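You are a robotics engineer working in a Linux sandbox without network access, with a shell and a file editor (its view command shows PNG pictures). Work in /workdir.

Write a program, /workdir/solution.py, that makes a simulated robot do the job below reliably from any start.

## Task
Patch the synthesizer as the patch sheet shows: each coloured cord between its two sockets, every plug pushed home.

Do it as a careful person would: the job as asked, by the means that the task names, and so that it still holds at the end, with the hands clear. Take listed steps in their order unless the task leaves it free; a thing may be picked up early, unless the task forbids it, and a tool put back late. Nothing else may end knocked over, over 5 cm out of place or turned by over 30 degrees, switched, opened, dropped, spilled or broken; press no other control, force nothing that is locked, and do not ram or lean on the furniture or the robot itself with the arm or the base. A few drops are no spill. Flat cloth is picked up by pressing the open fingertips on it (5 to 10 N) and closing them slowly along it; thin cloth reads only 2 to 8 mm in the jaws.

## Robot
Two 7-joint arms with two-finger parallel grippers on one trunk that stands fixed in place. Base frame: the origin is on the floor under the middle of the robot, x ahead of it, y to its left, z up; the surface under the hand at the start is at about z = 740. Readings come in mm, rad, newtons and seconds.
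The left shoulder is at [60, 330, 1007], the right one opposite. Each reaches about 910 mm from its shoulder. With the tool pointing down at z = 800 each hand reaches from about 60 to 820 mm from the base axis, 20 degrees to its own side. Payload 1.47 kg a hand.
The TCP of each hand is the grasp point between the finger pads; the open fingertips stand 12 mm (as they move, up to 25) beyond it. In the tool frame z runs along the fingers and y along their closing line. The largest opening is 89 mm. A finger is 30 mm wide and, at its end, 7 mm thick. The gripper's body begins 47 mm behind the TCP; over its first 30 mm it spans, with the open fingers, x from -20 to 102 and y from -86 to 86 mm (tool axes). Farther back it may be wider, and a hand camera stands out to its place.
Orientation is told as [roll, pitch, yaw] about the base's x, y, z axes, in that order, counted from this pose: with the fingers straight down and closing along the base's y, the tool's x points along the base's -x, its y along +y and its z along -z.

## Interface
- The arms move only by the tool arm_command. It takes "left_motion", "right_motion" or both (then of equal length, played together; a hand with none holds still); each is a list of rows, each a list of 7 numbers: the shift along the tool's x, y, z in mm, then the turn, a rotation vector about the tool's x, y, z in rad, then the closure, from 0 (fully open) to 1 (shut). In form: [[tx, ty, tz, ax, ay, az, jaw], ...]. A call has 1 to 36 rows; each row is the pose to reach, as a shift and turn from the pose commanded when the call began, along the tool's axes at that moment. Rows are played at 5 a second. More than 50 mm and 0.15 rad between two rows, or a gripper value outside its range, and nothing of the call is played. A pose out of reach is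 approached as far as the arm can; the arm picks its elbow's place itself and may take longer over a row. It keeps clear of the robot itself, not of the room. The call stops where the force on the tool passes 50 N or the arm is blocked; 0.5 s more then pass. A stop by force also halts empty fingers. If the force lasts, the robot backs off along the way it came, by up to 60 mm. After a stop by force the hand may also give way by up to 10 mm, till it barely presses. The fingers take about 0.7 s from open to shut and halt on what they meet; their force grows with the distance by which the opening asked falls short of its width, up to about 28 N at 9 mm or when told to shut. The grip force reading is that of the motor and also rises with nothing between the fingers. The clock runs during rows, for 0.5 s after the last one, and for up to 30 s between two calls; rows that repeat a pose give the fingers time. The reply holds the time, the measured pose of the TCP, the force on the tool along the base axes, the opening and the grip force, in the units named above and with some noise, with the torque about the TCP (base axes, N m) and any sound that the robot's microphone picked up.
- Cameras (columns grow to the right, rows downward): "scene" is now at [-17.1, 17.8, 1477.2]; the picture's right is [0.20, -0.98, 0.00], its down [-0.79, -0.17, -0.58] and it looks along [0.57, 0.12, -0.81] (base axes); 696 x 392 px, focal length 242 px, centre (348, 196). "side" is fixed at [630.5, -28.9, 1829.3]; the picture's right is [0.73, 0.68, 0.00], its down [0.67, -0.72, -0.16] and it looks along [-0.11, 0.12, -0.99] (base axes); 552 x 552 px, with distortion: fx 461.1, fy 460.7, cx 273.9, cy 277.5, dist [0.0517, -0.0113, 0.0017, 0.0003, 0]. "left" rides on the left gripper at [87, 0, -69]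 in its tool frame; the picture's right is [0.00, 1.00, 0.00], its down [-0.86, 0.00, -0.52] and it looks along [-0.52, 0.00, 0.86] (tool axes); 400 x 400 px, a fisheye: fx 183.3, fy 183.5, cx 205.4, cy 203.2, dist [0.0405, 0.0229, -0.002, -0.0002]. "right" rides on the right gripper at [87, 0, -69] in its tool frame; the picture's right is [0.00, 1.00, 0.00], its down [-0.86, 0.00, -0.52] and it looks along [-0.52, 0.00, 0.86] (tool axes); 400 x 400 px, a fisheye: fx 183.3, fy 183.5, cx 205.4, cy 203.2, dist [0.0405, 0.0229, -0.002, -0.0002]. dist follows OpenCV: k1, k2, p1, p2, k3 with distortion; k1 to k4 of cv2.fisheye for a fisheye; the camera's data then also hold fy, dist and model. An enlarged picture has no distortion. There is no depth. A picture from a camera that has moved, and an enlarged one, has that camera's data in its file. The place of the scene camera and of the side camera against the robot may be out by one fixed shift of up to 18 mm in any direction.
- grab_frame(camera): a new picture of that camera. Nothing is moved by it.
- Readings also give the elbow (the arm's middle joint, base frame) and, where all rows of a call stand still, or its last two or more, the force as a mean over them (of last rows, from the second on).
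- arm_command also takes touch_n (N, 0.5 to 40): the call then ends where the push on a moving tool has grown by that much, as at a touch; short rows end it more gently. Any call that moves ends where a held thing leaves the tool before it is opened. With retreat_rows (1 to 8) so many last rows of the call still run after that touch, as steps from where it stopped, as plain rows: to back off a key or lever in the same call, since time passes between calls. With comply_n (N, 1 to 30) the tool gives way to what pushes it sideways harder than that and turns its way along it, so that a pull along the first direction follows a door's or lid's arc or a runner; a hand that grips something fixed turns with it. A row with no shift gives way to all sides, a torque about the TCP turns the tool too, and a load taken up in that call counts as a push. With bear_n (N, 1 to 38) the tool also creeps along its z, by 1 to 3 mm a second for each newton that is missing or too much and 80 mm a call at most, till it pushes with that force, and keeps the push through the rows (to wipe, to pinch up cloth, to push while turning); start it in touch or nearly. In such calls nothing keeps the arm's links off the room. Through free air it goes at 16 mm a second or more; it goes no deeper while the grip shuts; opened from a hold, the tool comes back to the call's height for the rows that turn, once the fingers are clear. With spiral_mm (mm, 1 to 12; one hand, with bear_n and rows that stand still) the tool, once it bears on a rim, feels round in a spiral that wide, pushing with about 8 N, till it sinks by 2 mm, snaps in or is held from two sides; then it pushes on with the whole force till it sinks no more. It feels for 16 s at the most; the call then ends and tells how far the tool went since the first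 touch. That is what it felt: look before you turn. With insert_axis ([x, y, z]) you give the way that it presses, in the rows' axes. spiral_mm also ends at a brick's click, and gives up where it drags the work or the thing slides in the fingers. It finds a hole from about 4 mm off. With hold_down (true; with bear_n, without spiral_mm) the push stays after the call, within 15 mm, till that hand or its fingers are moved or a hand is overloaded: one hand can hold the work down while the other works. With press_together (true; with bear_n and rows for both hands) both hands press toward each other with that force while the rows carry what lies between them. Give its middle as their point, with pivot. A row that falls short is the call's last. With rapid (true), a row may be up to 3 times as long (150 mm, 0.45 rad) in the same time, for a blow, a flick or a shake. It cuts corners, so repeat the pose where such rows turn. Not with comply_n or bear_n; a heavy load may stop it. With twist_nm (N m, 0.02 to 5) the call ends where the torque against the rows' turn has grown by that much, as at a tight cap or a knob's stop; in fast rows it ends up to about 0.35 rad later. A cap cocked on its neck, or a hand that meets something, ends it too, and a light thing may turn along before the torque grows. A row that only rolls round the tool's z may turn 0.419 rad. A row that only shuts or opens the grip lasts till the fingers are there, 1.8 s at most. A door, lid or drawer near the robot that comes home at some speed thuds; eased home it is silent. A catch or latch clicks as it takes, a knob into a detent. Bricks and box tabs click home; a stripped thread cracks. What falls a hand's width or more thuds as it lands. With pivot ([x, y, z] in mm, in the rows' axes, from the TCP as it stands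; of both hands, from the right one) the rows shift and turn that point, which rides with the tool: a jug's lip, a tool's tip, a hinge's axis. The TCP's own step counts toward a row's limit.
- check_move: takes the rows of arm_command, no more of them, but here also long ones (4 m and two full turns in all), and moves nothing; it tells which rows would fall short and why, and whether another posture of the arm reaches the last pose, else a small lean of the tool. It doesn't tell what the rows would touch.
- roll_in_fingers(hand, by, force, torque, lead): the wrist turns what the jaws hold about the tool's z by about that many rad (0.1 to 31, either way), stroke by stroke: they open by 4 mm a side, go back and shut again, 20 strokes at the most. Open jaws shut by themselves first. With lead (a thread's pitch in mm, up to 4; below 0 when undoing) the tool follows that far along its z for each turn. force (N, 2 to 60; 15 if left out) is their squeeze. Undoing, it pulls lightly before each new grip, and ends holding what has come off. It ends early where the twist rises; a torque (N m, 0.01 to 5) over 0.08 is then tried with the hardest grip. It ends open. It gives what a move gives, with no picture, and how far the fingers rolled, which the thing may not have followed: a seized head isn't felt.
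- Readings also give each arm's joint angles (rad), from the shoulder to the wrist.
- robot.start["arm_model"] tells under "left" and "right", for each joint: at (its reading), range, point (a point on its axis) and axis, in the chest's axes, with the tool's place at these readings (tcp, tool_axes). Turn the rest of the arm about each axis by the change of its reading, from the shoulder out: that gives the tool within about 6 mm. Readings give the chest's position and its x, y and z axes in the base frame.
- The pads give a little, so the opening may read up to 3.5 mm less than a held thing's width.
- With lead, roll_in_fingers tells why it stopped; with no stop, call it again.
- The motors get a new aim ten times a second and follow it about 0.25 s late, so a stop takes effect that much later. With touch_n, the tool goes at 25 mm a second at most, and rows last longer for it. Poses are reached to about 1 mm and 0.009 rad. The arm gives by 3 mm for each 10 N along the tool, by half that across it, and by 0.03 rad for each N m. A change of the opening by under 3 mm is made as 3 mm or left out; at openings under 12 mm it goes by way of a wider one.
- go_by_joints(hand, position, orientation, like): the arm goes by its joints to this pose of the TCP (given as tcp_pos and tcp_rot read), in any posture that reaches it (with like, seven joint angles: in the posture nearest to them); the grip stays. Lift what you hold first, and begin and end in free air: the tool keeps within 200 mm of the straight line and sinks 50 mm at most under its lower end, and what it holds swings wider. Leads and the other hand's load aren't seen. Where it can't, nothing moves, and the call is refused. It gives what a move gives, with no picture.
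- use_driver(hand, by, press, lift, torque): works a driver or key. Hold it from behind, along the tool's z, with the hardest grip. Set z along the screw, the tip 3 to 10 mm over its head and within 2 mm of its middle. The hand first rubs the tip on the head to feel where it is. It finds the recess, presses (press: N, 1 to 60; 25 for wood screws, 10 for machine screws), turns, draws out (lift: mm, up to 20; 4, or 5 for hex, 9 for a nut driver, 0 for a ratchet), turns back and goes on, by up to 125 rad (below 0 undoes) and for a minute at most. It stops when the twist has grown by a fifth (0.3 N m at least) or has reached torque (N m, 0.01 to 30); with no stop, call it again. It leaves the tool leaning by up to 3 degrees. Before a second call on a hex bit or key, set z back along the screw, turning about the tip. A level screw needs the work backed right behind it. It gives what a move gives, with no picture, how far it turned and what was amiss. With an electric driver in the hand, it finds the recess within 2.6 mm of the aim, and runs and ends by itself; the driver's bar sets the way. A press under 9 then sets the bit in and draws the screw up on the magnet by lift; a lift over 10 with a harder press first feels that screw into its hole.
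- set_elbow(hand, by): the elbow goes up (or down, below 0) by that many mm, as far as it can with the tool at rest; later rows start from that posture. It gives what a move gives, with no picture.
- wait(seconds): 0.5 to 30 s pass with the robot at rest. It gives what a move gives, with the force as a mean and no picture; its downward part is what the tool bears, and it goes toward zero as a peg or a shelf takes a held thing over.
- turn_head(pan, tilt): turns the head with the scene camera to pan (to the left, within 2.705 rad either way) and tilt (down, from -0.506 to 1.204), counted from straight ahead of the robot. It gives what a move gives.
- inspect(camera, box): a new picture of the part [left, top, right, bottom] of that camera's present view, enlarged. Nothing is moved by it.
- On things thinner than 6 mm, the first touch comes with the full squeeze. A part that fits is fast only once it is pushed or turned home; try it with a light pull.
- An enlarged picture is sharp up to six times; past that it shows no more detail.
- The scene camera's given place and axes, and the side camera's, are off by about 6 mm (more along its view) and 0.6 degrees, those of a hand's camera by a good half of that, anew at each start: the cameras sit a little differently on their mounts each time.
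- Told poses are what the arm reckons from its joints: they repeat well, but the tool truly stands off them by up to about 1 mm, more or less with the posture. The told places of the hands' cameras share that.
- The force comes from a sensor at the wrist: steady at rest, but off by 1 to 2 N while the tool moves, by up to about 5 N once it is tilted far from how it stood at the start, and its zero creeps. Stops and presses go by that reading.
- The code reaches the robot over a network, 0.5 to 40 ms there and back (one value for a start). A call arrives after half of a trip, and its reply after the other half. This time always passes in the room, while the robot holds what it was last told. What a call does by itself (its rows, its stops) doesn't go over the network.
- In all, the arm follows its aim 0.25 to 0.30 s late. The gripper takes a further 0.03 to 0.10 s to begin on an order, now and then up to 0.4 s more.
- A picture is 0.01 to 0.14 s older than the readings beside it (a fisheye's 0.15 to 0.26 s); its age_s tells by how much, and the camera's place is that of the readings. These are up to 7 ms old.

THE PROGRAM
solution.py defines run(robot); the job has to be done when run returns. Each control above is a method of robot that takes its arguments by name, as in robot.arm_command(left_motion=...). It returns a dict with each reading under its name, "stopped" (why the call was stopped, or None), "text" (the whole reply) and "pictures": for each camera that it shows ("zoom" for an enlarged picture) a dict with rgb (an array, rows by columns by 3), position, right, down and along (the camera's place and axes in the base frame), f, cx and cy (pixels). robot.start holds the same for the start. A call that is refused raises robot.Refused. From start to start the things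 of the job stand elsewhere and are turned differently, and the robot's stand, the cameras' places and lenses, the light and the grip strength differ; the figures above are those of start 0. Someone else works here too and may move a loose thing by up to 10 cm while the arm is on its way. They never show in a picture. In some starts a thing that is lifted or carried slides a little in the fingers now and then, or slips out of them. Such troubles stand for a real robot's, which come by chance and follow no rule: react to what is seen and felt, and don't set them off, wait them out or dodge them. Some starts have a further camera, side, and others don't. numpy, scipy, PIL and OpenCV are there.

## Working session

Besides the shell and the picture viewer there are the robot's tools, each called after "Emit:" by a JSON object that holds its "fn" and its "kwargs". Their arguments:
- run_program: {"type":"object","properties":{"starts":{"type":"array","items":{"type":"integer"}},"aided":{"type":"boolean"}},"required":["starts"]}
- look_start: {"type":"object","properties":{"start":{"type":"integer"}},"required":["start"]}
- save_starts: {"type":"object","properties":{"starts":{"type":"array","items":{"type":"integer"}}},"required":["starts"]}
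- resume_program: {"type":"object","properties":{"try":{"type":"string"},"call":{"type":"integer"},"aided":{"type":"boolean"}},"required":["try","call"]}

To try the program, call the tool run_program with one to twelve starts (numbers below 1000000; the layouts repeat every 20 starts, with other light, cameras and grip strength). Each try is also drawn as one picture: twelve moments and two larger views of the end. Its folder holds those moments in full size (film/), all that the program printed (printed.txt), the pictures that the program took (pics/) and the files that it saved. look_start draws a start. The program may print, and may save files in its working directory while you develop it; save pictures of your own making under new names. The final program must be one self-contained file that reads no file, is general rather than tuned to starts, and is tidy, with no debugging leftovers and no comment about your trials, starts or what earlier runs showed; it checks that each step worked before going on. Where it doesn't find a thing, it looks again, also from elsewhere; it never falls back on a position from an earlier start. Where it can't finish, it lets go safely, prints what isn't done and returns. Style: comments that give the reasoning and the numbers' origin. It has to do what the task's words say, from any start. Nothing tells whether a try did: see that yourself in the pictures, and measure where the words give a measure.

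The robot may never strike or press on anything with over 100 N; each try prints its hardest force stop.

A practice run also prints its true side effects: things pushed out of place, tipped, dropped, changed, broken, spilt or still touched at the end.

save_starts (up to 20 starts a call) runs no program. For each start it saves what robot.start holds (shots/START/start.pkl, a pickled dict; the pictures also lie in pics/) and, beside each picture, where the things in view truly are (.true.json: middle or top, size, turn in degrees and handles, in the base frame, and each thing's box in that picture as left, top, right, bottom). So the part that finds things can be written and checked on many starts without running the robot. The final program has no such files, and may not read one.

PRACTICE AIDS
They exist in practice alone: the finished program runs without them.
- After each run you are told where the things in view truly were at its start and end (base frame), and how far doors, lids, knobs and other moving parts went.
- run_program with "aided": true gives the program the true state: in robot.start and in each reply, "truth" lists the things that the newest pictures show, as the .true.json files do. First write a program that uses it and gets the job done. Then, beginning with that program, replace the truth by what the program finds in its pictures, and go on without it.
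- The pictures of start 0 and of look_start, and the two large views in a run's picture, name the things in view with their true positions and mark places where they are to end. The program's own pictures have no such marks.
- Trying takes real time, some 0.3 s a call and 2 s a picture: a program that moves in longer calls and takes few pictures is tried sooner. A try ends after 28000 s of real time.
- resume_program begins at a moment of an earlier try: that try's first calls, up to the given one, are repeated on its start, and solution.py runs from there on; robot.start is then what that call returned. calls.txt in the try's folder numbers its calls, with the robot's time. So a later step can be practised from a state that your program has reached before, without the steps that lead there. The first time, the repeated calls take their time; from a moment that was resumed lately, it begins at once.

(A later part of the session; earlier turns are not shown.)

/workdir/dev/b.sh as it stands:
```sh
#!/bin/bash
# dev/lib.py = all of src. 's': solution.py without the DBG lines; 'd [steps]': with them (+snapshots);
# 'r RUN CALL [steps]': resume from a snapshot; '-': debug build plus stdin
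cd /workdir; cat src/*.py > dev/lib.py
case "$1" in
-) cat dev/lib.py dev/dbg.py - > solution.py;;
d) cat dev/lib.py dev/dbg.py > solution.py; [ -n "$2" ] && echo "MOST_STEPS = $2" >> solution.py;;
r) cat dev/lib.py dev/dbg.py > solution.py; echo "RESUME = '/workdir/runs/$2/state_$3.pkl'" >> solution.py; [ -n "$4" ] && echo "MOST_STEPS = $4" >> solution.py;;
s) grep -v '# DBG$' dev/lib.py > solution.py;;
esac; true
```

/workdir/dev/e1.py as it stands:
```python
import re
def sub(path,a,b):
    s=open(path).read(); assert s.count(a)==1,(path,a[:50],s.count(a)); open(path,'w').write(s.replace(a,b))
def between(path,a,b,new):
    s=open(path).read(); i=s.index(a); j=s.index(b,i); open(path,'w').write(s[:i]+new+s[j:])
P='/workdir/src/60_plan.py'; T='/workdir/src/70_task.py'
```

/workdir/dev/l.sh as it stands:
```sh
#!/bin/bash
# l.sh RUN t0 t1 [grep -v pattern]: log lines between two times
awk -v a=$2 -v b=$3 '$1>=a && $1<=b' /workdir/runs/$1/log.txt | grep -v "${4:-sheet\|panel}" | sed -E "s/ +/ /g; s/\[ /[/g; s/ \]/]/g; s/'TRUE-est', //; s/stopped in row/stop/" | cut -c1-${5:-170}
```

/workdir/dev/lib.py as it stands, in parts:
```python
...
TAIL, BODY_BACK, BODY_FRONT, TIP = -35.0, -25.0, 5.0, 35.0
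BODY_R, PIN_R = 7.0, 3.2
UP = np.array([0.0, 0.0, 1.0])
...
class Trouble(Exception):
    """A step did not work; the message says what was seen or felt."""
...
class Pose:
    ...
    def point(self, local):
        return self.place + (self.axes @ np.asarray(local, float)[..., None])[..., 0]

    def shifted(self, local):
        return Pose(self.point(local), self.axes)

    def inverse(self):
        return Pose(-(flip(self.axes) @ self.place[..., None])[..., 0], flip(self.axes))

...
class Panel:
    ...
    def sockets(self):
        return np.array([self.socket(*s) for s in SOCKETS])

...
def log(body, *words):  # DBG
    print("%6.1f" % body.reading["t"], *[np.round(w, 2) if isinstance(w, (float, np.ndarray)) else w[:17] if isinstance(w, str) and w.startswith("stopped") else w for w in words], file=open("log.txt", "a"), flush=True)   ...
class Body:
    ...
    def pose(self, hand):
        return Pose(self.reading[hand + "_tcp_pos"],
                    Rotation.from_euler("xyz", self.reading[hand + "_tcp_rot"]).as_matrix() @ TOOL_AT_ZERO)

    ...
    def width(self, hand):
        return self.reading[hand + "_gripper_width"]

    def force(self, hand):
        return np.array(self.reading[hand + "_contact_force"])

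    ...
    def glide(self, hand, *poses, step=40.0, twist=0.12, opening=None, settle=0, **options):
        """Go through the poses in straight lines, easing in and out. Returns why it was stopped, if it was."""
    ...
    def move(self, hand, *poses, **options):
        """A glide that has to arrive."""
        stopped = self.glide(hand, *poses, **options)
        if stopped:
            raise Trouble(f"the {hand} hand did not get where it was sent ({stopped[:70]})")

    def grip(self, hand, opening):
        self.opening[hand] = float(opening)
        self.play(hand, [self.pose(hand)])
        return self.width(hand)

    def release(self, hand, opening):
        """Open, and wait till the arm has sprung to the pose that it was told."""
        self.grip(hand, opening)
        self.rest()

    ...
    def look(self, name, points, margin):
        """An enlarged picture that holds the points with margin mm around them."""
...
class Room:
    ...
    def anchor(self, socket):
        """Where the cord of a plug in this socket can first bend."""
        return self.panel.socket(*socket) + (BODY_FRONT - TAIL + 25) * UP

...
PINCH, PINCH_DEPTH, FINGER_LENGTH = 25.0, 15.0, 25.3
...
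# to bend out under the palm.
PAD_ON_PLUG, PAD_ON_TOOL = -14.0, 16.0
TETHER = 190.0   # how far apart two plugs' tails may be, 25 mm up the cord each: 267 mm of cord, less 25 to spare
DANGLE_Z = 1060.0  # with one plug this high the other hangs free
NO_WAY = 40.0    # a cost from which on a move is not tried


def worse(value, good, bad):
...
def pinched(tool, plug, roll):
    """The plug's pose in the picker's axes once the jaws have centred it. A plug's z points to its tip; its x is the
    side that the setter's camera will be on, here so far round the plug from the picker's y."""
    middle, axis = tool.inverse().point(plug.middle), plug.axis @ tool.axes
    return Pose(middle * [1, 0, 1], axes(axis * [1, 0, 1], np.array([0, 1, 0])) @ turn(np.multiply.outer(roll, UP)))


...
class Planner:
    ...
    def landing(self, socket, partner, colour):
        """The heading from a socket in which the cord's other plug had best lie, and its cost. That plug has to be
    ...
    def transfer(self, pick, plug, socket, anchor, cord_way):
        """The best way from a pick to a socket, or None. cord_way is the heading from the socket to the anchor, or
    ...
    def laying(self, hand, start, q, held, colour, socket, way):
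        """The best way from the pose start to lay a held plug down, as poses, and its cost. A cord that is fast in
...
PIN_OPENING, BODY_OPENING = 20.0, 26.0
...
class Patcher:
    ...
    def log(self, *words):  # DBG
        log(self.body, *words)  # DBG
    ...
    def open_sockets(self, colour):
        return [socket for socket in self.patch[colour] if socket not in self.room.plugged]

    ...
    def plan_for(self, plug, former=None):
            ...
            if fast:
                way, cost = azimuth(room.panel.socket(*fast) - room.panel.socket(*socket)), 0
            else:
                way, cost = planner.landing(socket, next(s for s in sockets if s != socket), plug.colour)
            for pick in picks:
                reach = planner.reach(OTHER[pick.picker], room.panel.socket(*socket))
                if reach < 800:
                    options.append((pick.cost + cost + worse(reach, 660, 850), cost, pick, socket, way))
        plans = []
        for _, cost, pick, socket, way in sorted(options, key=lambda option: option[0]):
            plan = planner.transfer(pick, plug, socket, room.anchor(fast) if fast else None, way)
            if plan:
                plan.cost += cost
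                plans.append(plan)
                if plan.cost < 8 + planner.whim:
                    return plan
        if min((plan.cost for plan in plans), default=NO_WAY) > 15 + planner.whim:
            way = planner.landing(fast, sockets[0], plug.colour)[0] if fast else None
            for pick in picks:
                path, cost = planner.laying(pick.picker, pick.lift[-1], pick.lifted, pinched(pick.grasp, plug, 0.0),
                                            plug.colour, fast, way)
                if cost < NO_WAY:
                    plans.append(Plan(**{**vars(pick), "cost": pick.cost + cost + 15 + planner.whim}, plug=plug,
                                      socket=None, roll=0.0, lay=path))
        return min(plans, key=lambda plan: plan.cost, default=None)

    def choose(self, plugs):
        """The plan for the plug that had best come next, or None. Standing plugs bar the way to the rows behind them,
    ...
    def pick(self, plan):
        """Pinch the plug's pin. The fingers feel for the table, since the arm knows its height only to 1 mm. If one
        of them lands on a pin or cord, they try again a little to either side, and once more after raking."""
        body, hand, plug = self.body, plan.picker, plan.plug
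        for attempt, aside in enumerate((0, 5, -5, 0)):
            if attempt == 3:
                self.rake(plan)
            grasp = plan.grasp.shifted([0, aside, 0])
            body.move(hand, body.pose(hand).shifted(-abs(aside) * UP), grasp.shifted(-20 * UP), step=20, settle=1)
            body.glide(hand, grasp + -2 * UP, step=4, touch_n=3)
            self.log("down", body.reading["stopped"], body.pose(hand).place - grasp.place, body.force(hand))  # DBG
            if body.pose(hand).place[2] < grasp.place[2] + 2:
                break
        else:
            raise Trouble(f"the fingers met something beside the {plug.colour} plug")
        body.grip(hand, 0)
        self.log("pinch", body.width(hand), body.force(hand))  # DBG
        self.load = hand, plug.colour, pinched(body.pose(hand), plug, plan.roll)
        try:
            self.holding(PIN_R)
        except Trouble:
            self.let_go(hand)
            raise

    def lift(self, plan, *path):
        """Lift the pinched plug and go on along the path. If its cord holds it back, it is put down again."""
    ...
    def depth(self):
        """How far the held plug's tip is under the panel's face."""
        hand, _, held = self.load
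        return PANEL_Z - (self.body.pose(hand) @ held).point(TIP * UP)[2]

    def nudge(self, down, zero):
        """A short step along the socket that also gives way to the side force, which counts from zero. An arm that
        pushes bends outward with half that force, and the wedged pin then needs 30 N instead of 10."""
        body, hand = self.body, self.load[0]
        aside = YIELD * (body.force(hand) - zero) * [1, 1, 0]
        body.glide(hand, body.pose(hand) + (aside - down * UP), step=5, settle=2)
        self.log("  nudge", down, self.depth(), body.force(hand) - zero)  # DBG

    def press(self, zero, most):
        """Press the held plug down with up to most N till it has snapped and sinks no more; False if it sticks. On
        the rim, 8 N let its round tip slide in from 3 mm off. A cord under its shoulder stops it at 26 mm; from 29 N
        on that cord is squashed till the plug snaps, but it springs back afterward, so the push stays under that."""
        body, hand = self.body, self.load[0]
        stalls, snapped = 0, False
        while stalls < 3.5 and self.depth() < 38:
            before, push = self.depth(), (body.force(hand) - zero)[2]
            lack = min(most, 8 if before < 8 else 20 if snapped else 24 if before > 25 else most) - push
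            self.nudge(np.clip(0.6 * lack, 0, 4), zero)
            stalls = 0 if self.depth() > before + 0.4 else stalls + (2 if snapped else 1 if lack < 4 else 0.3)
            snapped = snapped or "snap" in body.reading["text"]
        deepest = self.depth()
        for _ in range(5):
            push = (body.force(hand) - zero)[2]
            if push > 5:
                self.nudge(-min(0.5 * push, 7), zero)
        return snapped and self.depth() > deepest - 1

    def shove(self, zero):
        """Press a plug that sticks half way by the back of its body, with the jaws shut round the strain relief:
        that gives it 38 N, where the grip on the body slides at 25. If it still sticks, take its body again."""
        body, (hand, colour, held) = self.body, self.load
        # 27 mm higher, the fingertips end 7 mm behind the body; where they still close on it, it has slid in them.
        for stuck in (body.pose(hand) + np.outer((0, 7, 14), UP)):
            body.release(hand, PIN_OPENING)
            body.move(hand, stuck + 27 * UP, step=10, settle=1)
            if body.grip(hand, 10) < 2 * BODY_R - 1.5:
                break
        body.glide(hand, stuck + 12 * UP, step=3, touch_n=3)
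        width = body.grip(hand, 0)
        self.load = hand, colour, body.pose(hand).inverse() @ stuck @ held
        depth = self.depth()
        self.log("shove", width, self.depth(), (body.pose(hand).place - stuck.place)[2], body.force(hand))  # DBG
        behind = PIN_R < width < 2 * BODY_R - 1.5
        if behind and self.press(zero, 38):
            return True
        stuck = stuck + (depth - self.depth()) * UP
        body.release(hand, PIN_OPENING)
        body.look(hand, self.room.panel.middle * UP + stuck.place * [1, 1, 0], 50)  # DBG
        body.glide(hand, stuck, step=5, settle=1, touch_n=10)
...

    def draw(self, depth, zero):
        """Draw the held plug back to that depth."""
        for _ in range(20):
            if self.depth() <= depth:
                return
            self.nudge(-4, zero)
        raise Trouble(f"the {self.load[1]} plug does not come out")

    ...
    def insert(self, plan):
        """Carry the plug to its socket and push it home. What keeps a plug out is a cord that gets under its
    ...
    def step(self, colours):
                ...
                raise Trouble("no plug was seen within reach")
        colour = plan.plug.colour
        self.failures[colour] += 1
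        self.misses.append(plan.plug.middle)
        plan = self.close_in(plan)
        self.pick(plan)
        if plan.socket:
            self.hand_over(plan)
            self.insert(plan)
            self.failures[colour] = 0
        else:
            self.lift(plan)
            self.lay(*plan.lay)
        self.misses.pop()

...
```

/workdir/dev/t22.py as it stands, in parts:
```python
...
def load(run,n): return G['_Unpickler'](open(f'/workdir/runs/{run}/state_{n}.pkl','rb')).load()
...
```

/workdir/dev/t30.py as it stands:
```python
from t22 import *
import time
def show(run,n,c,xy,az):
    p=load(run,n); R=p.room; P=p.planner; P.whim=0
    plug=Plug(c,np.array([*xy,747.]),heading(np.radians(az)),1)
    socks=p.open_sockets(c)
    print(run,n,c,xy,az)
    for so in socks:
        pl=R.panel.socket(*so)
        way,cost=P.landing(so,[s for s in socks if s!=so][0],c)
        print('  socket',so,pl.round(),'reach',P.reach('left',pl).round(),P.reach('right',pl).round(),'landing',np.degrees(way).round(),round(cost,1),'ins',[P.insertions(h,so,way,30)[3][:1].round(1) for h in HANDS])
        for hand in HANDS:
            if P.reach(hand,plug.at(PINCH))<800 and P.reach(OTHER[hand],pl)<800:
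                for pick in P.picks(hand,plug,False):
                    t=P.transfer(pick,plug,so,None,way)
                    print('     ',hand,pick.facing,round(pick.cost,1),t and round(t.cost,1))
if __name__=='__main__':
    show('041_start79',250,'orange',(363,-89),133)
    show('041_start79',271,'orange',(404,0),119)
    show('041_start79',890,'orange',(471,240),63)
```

```bash
cd /workdir && python3 - <<'E'
exec(open('/workdir/dev/e1.py').read())
between(T,'''    def press(self, zero, most):''','''    def draw(self, depth, zero):''','''    def press(self, zero, most):
        """Press the held plug down with up to most N till it has snapped and sinks no more; False if it sticks. On
        the rim, 8 N let its round tip slide in from 3 mm off. It goes hardest at 20 mm and is home at 30. A cord under
        its shoulder stops it at 26; from 29 N on that cord is squashed till the plug snaps, but then springs back.
        So the push stays under that, and a snap that comes within 6 mm of such a push does not count."""
        body, hand = self.body, self.load[0]
        stalls, snapped, forced = 0, False, 0.0
        while stalls < 3.5 and self.depth() < 38:
            before, push = self.depth(), (body.force(hand) - zero)[2]
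            forced = before if push > 26 and not snapped else forced
            lack = min(most, 8 if before < 8 else 20 if snapped else 24 if before > 24 else most) - push
            self.nudge(np.clip(0.6 * lack, 0, 4), zero)
            stalls = 0 if self.depth() > before + 0.4 else stalls + (2 if snapped else 1 if lack < 4 else 0.3)
            snapped = snapped or "snap" in body.reading["text"]
        deepest = self.depth()
        for _ in range(5):
            push = (body.force(hand) - zero)[2]
            if push > 5:
                self.nudge(-min(0.5 * push, 7), zero)
        return snapped and self.depth() > max(deepest - 1, forced + 6)

    def shove(self, zero):
        """Press a plug that sticks half way by the back of its body, with the jaws shut round the strain relief:
        that gives it 38 N, where the grip on the body slides at 25. If it still sticks, take its body again."""
        body, (hand, colour, held) = self.body, self.load
        stuck = body.pose(hand)
        # The fingertips go 7 mm behind the body, and farther where it has slid in them and is still in their way.
        for rise in (7, 14, 21):
            body.release(hand, PIN_OPENING)
            body.move(hand, stuck + (GRIP_LENGTH + rise) * UP, step=10, settle=1)
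            if body.grip(hand, 10) < 2 * BODY_R - 1.5:
                break
        body.glide(hand, stuck + 12 * UP, step=3, touch_n=3)
        behind = PIN_R < body.grip(hand, 0) < 2 * BODY_R - 1.5
        # Now they stand on the body's back, which tells anew how deep the plug is.
        held = body.pose(hand).inverse() @ stuck @ held
        held = held.shifted((FINGER_LENGTH - held.point(BODY_BACK * UP)[2]) / held.z[2] * UP)
        self.load = hand, colour, held
        self.log("shove", body.width(hand), self.depth(), (body.pose(hand).place - stuck.place)[2], body.force(hand))  # DBG
        if behind and self.press(zero, 38):
            return True
        top = body.pose(hand)
        body.move(hand, top + 6 * UP, opening=PIN_OPENING, settle=5)
        body.look(hand, self.room.panel.middle * UP + stuck.place * [1, 1, 0], 50)  # DBG
        body.glide(hand, top + 2 * UP, top + -GRIP_LENGTH * UP, step=5, settle=1, touch_n=10)
        body.grip(hand, 0)
        self.load = hand, colour, body.pose(hand).inverse() @ top @ held
        self.log("regrip", body.width(hand), (body.pose(hand).place - top.place)[2] + GRIP_LENGTH)  # DBG
        if not behind or abs(body.width(hand) - 2 * BODY_R) > 1.5 or self.depth() > 35:
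            self.draw(-25, zero)
            raise Trouble(f"the {colour} plug does not sit straight in the jaws")
        return False

''')
sub(P,'''PAD_ON_PLUG, PAD_ON_TOOL = -14.0, 16.0
''','''PAD_ON_PLUG, PAD_ON_TOOL = -14.0, 16.0
GRIP_LENGTH = PAD_ON_PLUG - BODY_BACK + FINGER_LENGTH - PAD_ON_TOOL
''')
sub(T,'''        """Pinch the plug's pin. The fingers feel for the table, since the arm knows its height only to 1 mm. If one
        of them lands on a pin or cord, they try again a little to either side, and once more after raking."""
        body, hand, plug = self.body, plan.picker, plan.plug
        for attempt, aside in enumerate((0, 5, -5, 0)):
''','''        """Pinch the plug's pin. The fingers feel for the table, since the arm knows its height only to 1 or 2 mm. If
        they stop higher, one may stand on a pin or cord: they try again a little to either side, and once more after
        raking. What is still only a few mm high then is the table itself."""
        body, hand, plug = self.body, plan.picker, plan.plug
        for attempt, (aside, high) in enumerate(((0, 2), (5, 2), (-5, 2), (0, 5))):
''')
sub(T,"grasp.place[2] + 2:","grasp.place[2] + high:")
between(T,'''        plans = []
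        for _, cost, pick, socket, way in sorted(options''','''        return min(plans, key=lambda plan: plan.cost, default=None)

    def choose''','''        # What the cord's second plug costs stays the same wherever the cord lies now.
        plans, later = [], min((option[1] for option in options), default=0) + planner.whim
        for _, cost, pick, socket, way in sorted(options, key=lambda option: option[0]):
            plan = planner.transfer(pick, plug, socket, room.anchor(fast) if fast else None, way)
            if plan:
                plan.cost += cost
                plans.append(plan)
                if plan.cost < later + 8:
                    return plan
        if all(plan.cost > later + DETOUR for plan in plans):
            way = planner.landing(fast, sockets[0], plug.colour)[0] if fast else None
            for pick in picks:
                path, cost = planner.laying(pick.picker, pick.lift[-1], pick.lifted, pinched(pick.grasp, plug, 0.0),
                                            plug.colour, fast, way)
                if cost < NO_WAY:
                    plans.append(Plan(**{**vars(pick), "cost": pick.cost + cost + later + DETOUR}, plug=plug,
                                      socket=None, roll=0.0, lay=path))
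''')
sub(P,'''NO_WAY = 40.0    # a cost from which on a move is not tried
''','''NO_WAY = 40.0    # a cost from which on a move is not tried
DETOUR = 15.0    # the cost of laying a plug down elsewhere first
''')
sub(T,'''            self.insert(plan)
            self.failures[colour] = 0
''','''            self.insert(plan)
            self.failures[colour] = 0
            del room.litter[colour]
''')
E
dev/b.sh d; cd dev; cat > t31.py <<'E'
from t22 import *
import t30, t22
def load2(run,n):
    p=t22.load(run,n)
    for c in list(p.room.litter):
        if not p.open_sockets(c): del p.room.litter[c]
    return p
t30.load=load2
t30.show('041_start79',250,'orange',(363,-89),133)
t30.show('041_start79',890,'orange',(471,240),63)
E
python3 t31.py; cat t21.py | head -40
```

```text
041_start79 250 orange (363, -89) 133
  socket (1, 4) [ 704. -213.  790.] reach 842.0 654.0 landing 170.0 9.4 ins [array([], dtype=float64), array([1.])]
      left 1.0 0.0 2.0
      left -1.0 7.4 15.1
  socket (1, 5) [ 717. -257.  790.] reach 881.0 661.0 landing 170.0 9.3 ins [array([], dtype=float64), array([1.])]
      left 1.0 0.0 2.0
      left -1.0 7.4 15.1
041_start79 890 orange (471, 240) 63
  socket (1, 4) [ 704. -214.  790.] reach 843.0 654.0 landing 170.0 9.4 ins [array([], dtype=float64), array([1.])]
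      left 1.0 0.0 2.3
      left -1.0 1.0 2.8
  socket (1, 5) [ 715. -259.  790.] reach 881.0 659.0 landing 170.0 9.1 ins [array([], dtype=float64), array([1.])]
      left 1.0 0.0 2.3
      left -1.0 1.0 2.8
"""t21.py LAYOUTS: plan the whole job offline from the first scan of an earlier run"""
import sys,glob,re,time,numpy as np; sys.path.insert(0,'/workdir/dev')
G={'__name__':'sol'}; exec(open('/workdir/dev/lib.py').read()+open('/workdir/dev/dbg.py').read(),G); globals().update({k:v for k,v in G.items() if not k.startswith('__')})
G['log']=lambda *a:None
def first(s):
    d=sorted(glob.glob(f'/workdir/runs/0[23][048]_start{s}'))[-1]; L=open(d+'/log.txt').read().split('\n')
    n=[int(l.split()[-1]) for l in L if '---- call' in l]
    p=G['_Unpickler'](open(f'{d}/state_{n[1]}.pkl','rb')).load(); p.room.plugged={}; p.failures.clear(); p.misses=[]
    sc=next(l for l in L if ' scan' in l); full={c[0]:c for c in COLOURS}
    return p,[Plug(full[m[0]],[float(m[1]),float(m[2]),747],heading(np.radians(float(m[3]))),float(m[4])) for m in re.findall(r'(\w)\((-?\d+),(-?\d+),(-?\d+)\|([\d.]+)',sc)]
def rk(p,pl):
    a,b=p.patch[pl.colour]; return 25*max(a[0],b[0])+span(p.room.panel.socket(*a)-p.room.panel.socket(*b))/10
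if __name__=='__main__':
  for s in map(int,sys.argv[1:]):
    p,plugs=first(s); R=p.room; out=[]; t=time.time()
    for _ in range(20):
        todo=[q for q in plugs if p.open_sockets(q.colour)]
        if not todo: break
        plan=p.choose(todo)
        if not plan: out.append('NONE'); break
        c=plan.plug.colour; out.append('%s%s%s:%.0f'%(c[0],'%d%d'%plan.socket if plan.socket else 'lay',plan.picker[0].upper(),plan.cost-rk(p,plan.plug)))
        R.litter[c]=np.empty((0,2))
        if not plan.socket:
            pl=plan.lay[-1]@pinched(plan.grasp,plan.plug,0.0); plugs=[q for q in plugs if q.colour!=c]+[Plug(c,pl.place*[1,1,0]+747*UP,heading(azimuth(pl.z)),1)]; p.failures[c]+=1; continue
        p.failures[c]=0; place=R.panel.socket(*plan.socket); way=azimuth(plan.vias[0].place-place); R.plugged[plan.socket]=c
        q=Plug(c,place*[1,1,0]+(190 if plan.height<40 else 165)*heading(way)+747*UP,heading(way),1)
        plan=p.choose([q]); out[-1]+='(%.0f)'%np.degrees(wrap(way-np.pi))
        out.append('%s:%.0f |'%(plan.picker[0].upper() if plan.socket else 'LAY',plan.cost-rk(p,q)) if plan else 'NONE |')
        R.plugged[p.open_sockets(c)[0]]=c
    print(s,' '.join(out),'%.0fs'%(time.time()-t),flush=True)
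```

```bash
cd /workdir/dev && ls -d ../runs/0[34][31]_start* | xargs -n1 basename | tr '\n' ' '; sed -i "s#0\[23\]\[048\]_start{s}#0[2-4][0-8]_start{s}#" t21.py && sed -i "s#d=sorted(glob.glob(f'/workdir/runs/0\[2-4\]\[0-8\]_start{s}'))\[-1\]#d=sorted(glob.glob(f'/workdir/runs/033_start{s}')+glob.glob(f'/workdir/runs/041_start{s}'))[-1]#" t21.py && (export OMP_NUM_THREADS=1 OPENBLAS_NUM_THREADS=1; timeout 560 python3 t21.py 40 41 42 43 44 45 46 47 48 49 > o1.txt 2>&1 & timeout 560 python3 t21.py 79 58 50 51 52 53 54 55 56 57 > o2.txt 2>&1; wait); cat o1.txt o2.txt
```

```text
031_start34 031_start38 033_start40 033_start41 033_start42 033_start43 033_start44 033_start45 033_start46 033_start47 033_start49 033_start50 033_start56 033_start57 041_start48 041_start51 041_start52 041_start53 041_start54 041_start55 041_start58 041_start59 041_start63 041_start70 041_start77 041_start79 40 w00R:19(-120) L:5 | o14R:3(0) R:3 | r11L:5(10) L:5 | p13L:3(0) L:2 | b22R:2(30) L:5 | g23L:5(20) L:5 | y21R:4(10) L:5 | 17s
41 w00R:9(-40) R:5 | o14R:4(10) R:4 | r11L:4(20) L:5 | p13L:3(10) L:3 | b22R:3(40) L:6 | g23L:4(20) L:5 | y21R:2(10) L:5 | 17s
42 w01R:11(0) L:5 | o15R:3(0) L:2 | r11L:3(10) R:2 | p13L:3(0) R:8 | g23L:2(20) L:5 | b22L:14(30) L:5 | y21R:4(10) R:2 | 20s
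43 w00R:10(0) R:4 | o14R:3(-10) R:4 | r11L:4(0) R:3 | p10L:6(-10) L:7 | b22L:2(20) L:5 | g23L:2(10) L:5 | y21R:2(0) R:3 | 21s
44 w00R:20(-30) R:5 | o14R:3(10) R:2 | r11L:3(20) L:5 | p13L:4(10) L:3 | b22R:3(40) L:7 | g23L:3(20) L:5 | y21R:4(20) L:6 | 21s
45 w00R:10(10) R:3 | o14R:4(0) R:5 | r11L:5(10) R:2 | p10L:6(0) R:2 | b22L:3(30) L:6 | g23L:3(10) L:6 | y21R:8(10) R:4 | 25s
46 w00R:9(-30) L:7 | o14R:6(-10) L:7 | r11L:4(10) L:4 | p13L:3(10) R:7 | b22L:3(20) L:5 | g23L:2(10) L:5 | y21R:3(10) L:5 | 19s
47 w00R:16(-40) L:11 | o15R:3(10) L:4 | r11L:3(20) R:2 | p13L:3(10) R:8 | g23L:3(20) L:5 | y21R:2(20) R:2 | b22L:33(40) L:6 | 27s
48 w00R:4(-50) R:9 | o14R:5(0) R:6 | r11L:3(0) L:4 | p10L:3(0) R:2 | b22L:2(30) L:5 | g23L:2(20) L:6 | y21R:3(10) L:5 | 21s
49 w00R:15(-10) R:6 | o14R:6(-10) R:7 | r11L:3(0) L:6 | p13L:5(-10) L:3 | b22L:10(20) L:5 | g23L:3(10) L:5 | y21R:10(0) R:6 | 33s
79 w00R:16(30) R:6 | r11L:4(10) L:5 | olayR:15 o14L:19(-20) L:14 | p10L:5(20) L:12 | b22L:5(10) L:4 | g23L:5(0) L:5 | y21R:5(10) L:6 | 28s
58 w00R:14(0) R:3 | o14R:4(0) R:6 | r11L:3(0) L:5 | p13L:3(0) L:3 | b22L:4(30) L:5 | g23L:2(10) L:5 | y21R:2(0) L:7 | 21s
50 w00R:14(-110) L:6 | o14R:4(-10) L:8 | r11L:4(0) L:4 | p13L:3(-10) L:2 | b22L:2(20) L:5 | g23L:2(10) L:5 | y21R:2(0) L:5 | 16s
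51 w00R:11(-10) R:5 | o14R:3(-20) L:5 | r11L:7(-10) R:5 | p13L:8(-20) L:5 | b22L:2(10) L:6 | g23L:3(0) L:6 | y21R:5(-10) R:4 | 26s
52 w00R:6(-50) L:9 | o14R:5(0) R:6 | r11L:4(10) L:5 | p13L:3(0) L:2 | b22L:7(30) L:5 | g23L:2(20) L:5 | y21R:2(10) L:6 | 23s
53 w00R:16(-50) L:4 | o14R:4(0) R:5 | r11L:3(10) R:2 | p10L:4(0) R:2 | b22L:3(30) L:6 | g23L:6(20) L:6 | y21R:11(10) R:3 | 28s
54 w00R:10(-50) L:9 | o14R:3(-10) R:2 | r11L:3(0) R:3 | p13L:4(-10) L:3 | b22L:9(20) L:5 | g23L:3(10) L:5 | y21R:2(0) L:7 | 21s
55 w00R:9(-30) R:4 | o14R:5(0) L:7 | r11L:5(20) L:5 | p13L:3(10) L:3 | b22L:2(30) L:5 | g23L:2(20) L:6 | y21R:4(20) L:5 | 17s
56 w00R:19(-120) L:4 | o14R:3(10) R:4 | r11L:3(20) L:5 | p10L:3(10) L:7 | b22L:2(40) L:6 | g23L:2(20) L:5 | y21R:4(20) L:5 | 17s
57 w01R:12(-20) L:6 | o14R:5(-20) R:5 | r11L:5(-10) L:7 | p10L:6(-20) L:6 | b22L:2(10) L:6 | g23L:3(0) L:6 | y21R:10(-10) R:6 | 26s
```

```bash
cd /workdir && dev/l.sh 041_start55 795 835 "track" 170; echo; dev/l.sh 041_start53 1490 1745 "track\|nudge\|brush" 150; echo; dev/l.sh 041_start55 330 560 "track\|nudge" 150
```

```text
 795.0 nudge 1.2 26.24 [-0.6 -0.3 21.6]
 796.3 nudge -7 26.24 [4. 3.4 11.8]
 797.7 nudge -5.9 26.24 [6. 4.5 3.4]
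 805.1 shove 8.1 26.24 19.7 [-0.1 0.2 2.8]
 806.3 nudge 4.0 26.24 [-0.9 -0.9 7.4]
 807.4 nudge 4.0 26.33 [-2.8 -1.4 12.9]
 808.6 nudge 4.0 26.71 [-2.2 -1.4 16.9]
 809.8 nudge 4.0 27.2 [-4.9 -3.6 22.1]
 811.0 nudge 1.14 27.37 [-0.4 -0.3 21.5]
 812.2 note ['heard: snap']
 812.2 stop right None [550.4 12.3 844.7] [-0.06 0.01 -0.9] [-1.2 -0.2 1.8] row 3 (right hand): the force on the tool passed its limit at 50 N (t
 812.2 nudge 1.5 29.78 [-1.1 -0.1 1.5]
 813.4 nudge 4.0 29.77 [-2.7 -1.3 6.7]
 814.5 nudge 4.0 29.75 [-3.6 -1.8 11.9]
 815.9 nudge -5.95 29.74 [2.2 1.7 2.]
 815.9 in 29.74 [2.1 1.6 2.3] None
 826.0 ---- call 399
 826.0 scan p(347,-43,-155|0.86)
 826.0 PLAN purple (1, 3) right c40.9 f1
 834.3 examine [343.92 -43.99 747.1] [-0.89 -0.43 -0.15] 0.99 moved [-2.58 -1.4 0.1] None
 834.3 plan (1, 3) c7.7 [-0.09 -0.04 -1.] [382.97 13.63 900.] 180.0 3.59 -0.15 -140.0 60.21 tw -32.94

1492.2 ring [0.45 0.52 0.]
1493.6 aligned [0.5 0. -0.7] None
1495.8 feel 0 0 stop 9 3.2 [0. -0.7 0.]
1521.8 shove 8.1 21.91 22.4 [0.1 -2.2 -0.1]
1545.1 regrip 13.6 2.17
1556.7 AGAIN
1560.7 stop left 2.5 [518.7 -80.3 859.5] [3.15 0.37 -0.19] [1.9 -0.8 -1.4] row 5 (left hand): the force on the tool changed by as much as was as
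1584.0 aligned [0.2 -0.2 -1.2] None
1586.5 feel 0 0 stop 10 5.59 [0.8 -0.4 -1.4]
1624.0 shove 7.8 30.18 21.7 [-0.1 -1.6 0.7]
1644.4 regrip 13.3 -0.14
1656.0 AGAIN
1662.4 ring [0.66 0.24 -0.]
1666.3 stop left 2.5 [517.6 -78.4 860.] [3.19 0.79 0.43] [2.4 -1. -1.2] row 5 (left hand): the force on the tool changed by as much as was as
1689.8 aligned [-0.4 -0.2 -0.9] None
1692.2 feel 0 0 stop 9 4.28 [0.1 -0.4 -1.]
1704.2 feel -3.5 0 stop 5 4.26 [0.5 -0.2 -1.]
1716.6 feel 3.5 0 None 8.77 [0.2 -0.2 -1.]
1735.5 shove 7.8 16.24 22.7 [0.1 -0.5 0.]
1744.7 note ['heard: snap']

 331.3 ---- call 161
 331.3 scan o(369,-148,-165|0.65)
 331.3 PLAN orange (1, 5) left c37.7 f1
 339.3 examine [366.22 -147.76 749.09] [-0.96 -0.26 -0.12] 1.0 moved [-2.83 -0.03 2.09] None
 351.0 PLAN orange (1, 5) right c16.7 f1
 355.9 examine [365.9 -147.5 748.82] [-0.96 -0.25 -0.13] 1.0 moved [-0.32 0.26 -0.27] None
 355.9 plan None c20.8 [-0.19 -0.05 -0.98]
 362.6 down stop 7 [-0.18 -0.28 0.12] [0.3 -0.1 0.4]
 363.6 pinch 6.4 [0.2 -0.1 -0.2]
 374.5 stop right 4 [369.8 -205.2 769.5] [-0.84 0.23 -0.5] [0.5 -0.2 -0.1] row 16 (right hand): the force on the tool changed by as much as was 
 387.5 ---- call 184
 387.5 scan o(381,-206,-148|0.69)
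 387.5 PLAN orange (1, 5) right c43.8 f1
 395.4 examine [379.73 -205.38 748.88] [-0.8 -0.59 -0.13] 1.0 moved [-1.51 0.34 1.88] None
 395.4 plan None c23.4 [-0.08 -0.06 -1.]
 402.0 down stop 7 [0.77 0.26 -0.07] [-0.3 -0.6 1.1]
 403.2 pinch 6.4 [0.2 -0.5 0.4]
 425.0 ---- call 200
 425.0 scan o(392,-238,-137|0.78)
 425.0 PLAN orange (1, 5) right c46.1 f1
 431.8 examine [391.42 -238.25 748.62] [-0.71 -0.7 -0.03] 1.0 moved [-0.47 0.09 1.62] None
 431.8 plan (1, 5) c9.3 [0. 0. -1.] [421.45 -166.2 860.] -145.62 2.69 0.3 -60.0 60.0 tw -0.12
 436.5 down stop 7 [-0.39 -0.03 0.1] [0.4 -0.3 0.]
 437.6 pinch 6.4 [0.1 -0.4 0.9]
 444.5 offered 6.4 [-2.6 1.6 -0.7] [0.2 0.46 -0.43 2.27 1.16 1.66 -2.25]
 450.4 offer seen [-0.63 1.3 0.97] [-0.01 0.01 1.] 1.0 None
 453.7 grip 13.7 [0.3 0.7 -2.] [-2.2 1.1 -1.]
 470.6 hover 13.7 [0.3 0.1 -1.2] [0.88 0.94 -0.26 0.9 0.33 1.05 -0.41]
 473.2 ring [-0.05 0.01 -0.02]
 474.7 aligned [0.2 0.2 -0.6] None
 477.2 feel 0 0 None 9.52 [0.4 0. -1.3]
 486.7 note ['heard: snap']
 491.6 in 31.51 [3.4 -3.9 4.3] None
 504.7 ---- call 242
 504.7 scan b(484,180,177|0.87) b(482,140,177|0.87) r(632,183,-162|0.86) g(432,401,164|0.86) y(592,-507,147|0.84) p(533,248,166|0.84) g(420,363,163|0.
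 504.7 PLAN red (1, 1) left c37.8 f1
 513.5 examine [631.57 184.01 747.17] [-0.95 -0.31 -0.01] 1.0 moved [-0.9 0.74 0.17] None
 513.5 plan (1, 1) c6.9 [-0.1 -0.03 -1.] [320. 75. 1020.] 120.0 0.45 0.15 80.0 30.0 tw 0.0
 518.8 down stop 7 [0.7 0.18 0.23] [-0.7 0.8 -0.8]
 519.8 pinch 5.9 [-0.5 0.5 -1.3]
 546.7 offered 5.9 [0.8 -0.2 -2.2] [1. 0.03 -0.9 2.23 0.91 1.81 -1.88]
 550.8 offer seen [1.61 3.34 -2.47] [0.02 0.03 1.] 1.0 None
 554.0 grip 13.7 [-1.8 0.7 -0.8] [1.3 0.2 -2.4]
```

```bash
cd /workdir
rm -rf dev/src_043; cp -r src dev/src_043; dev/b.sh d && python3 -m py_compile solution.py
```

```text
(no output)
```

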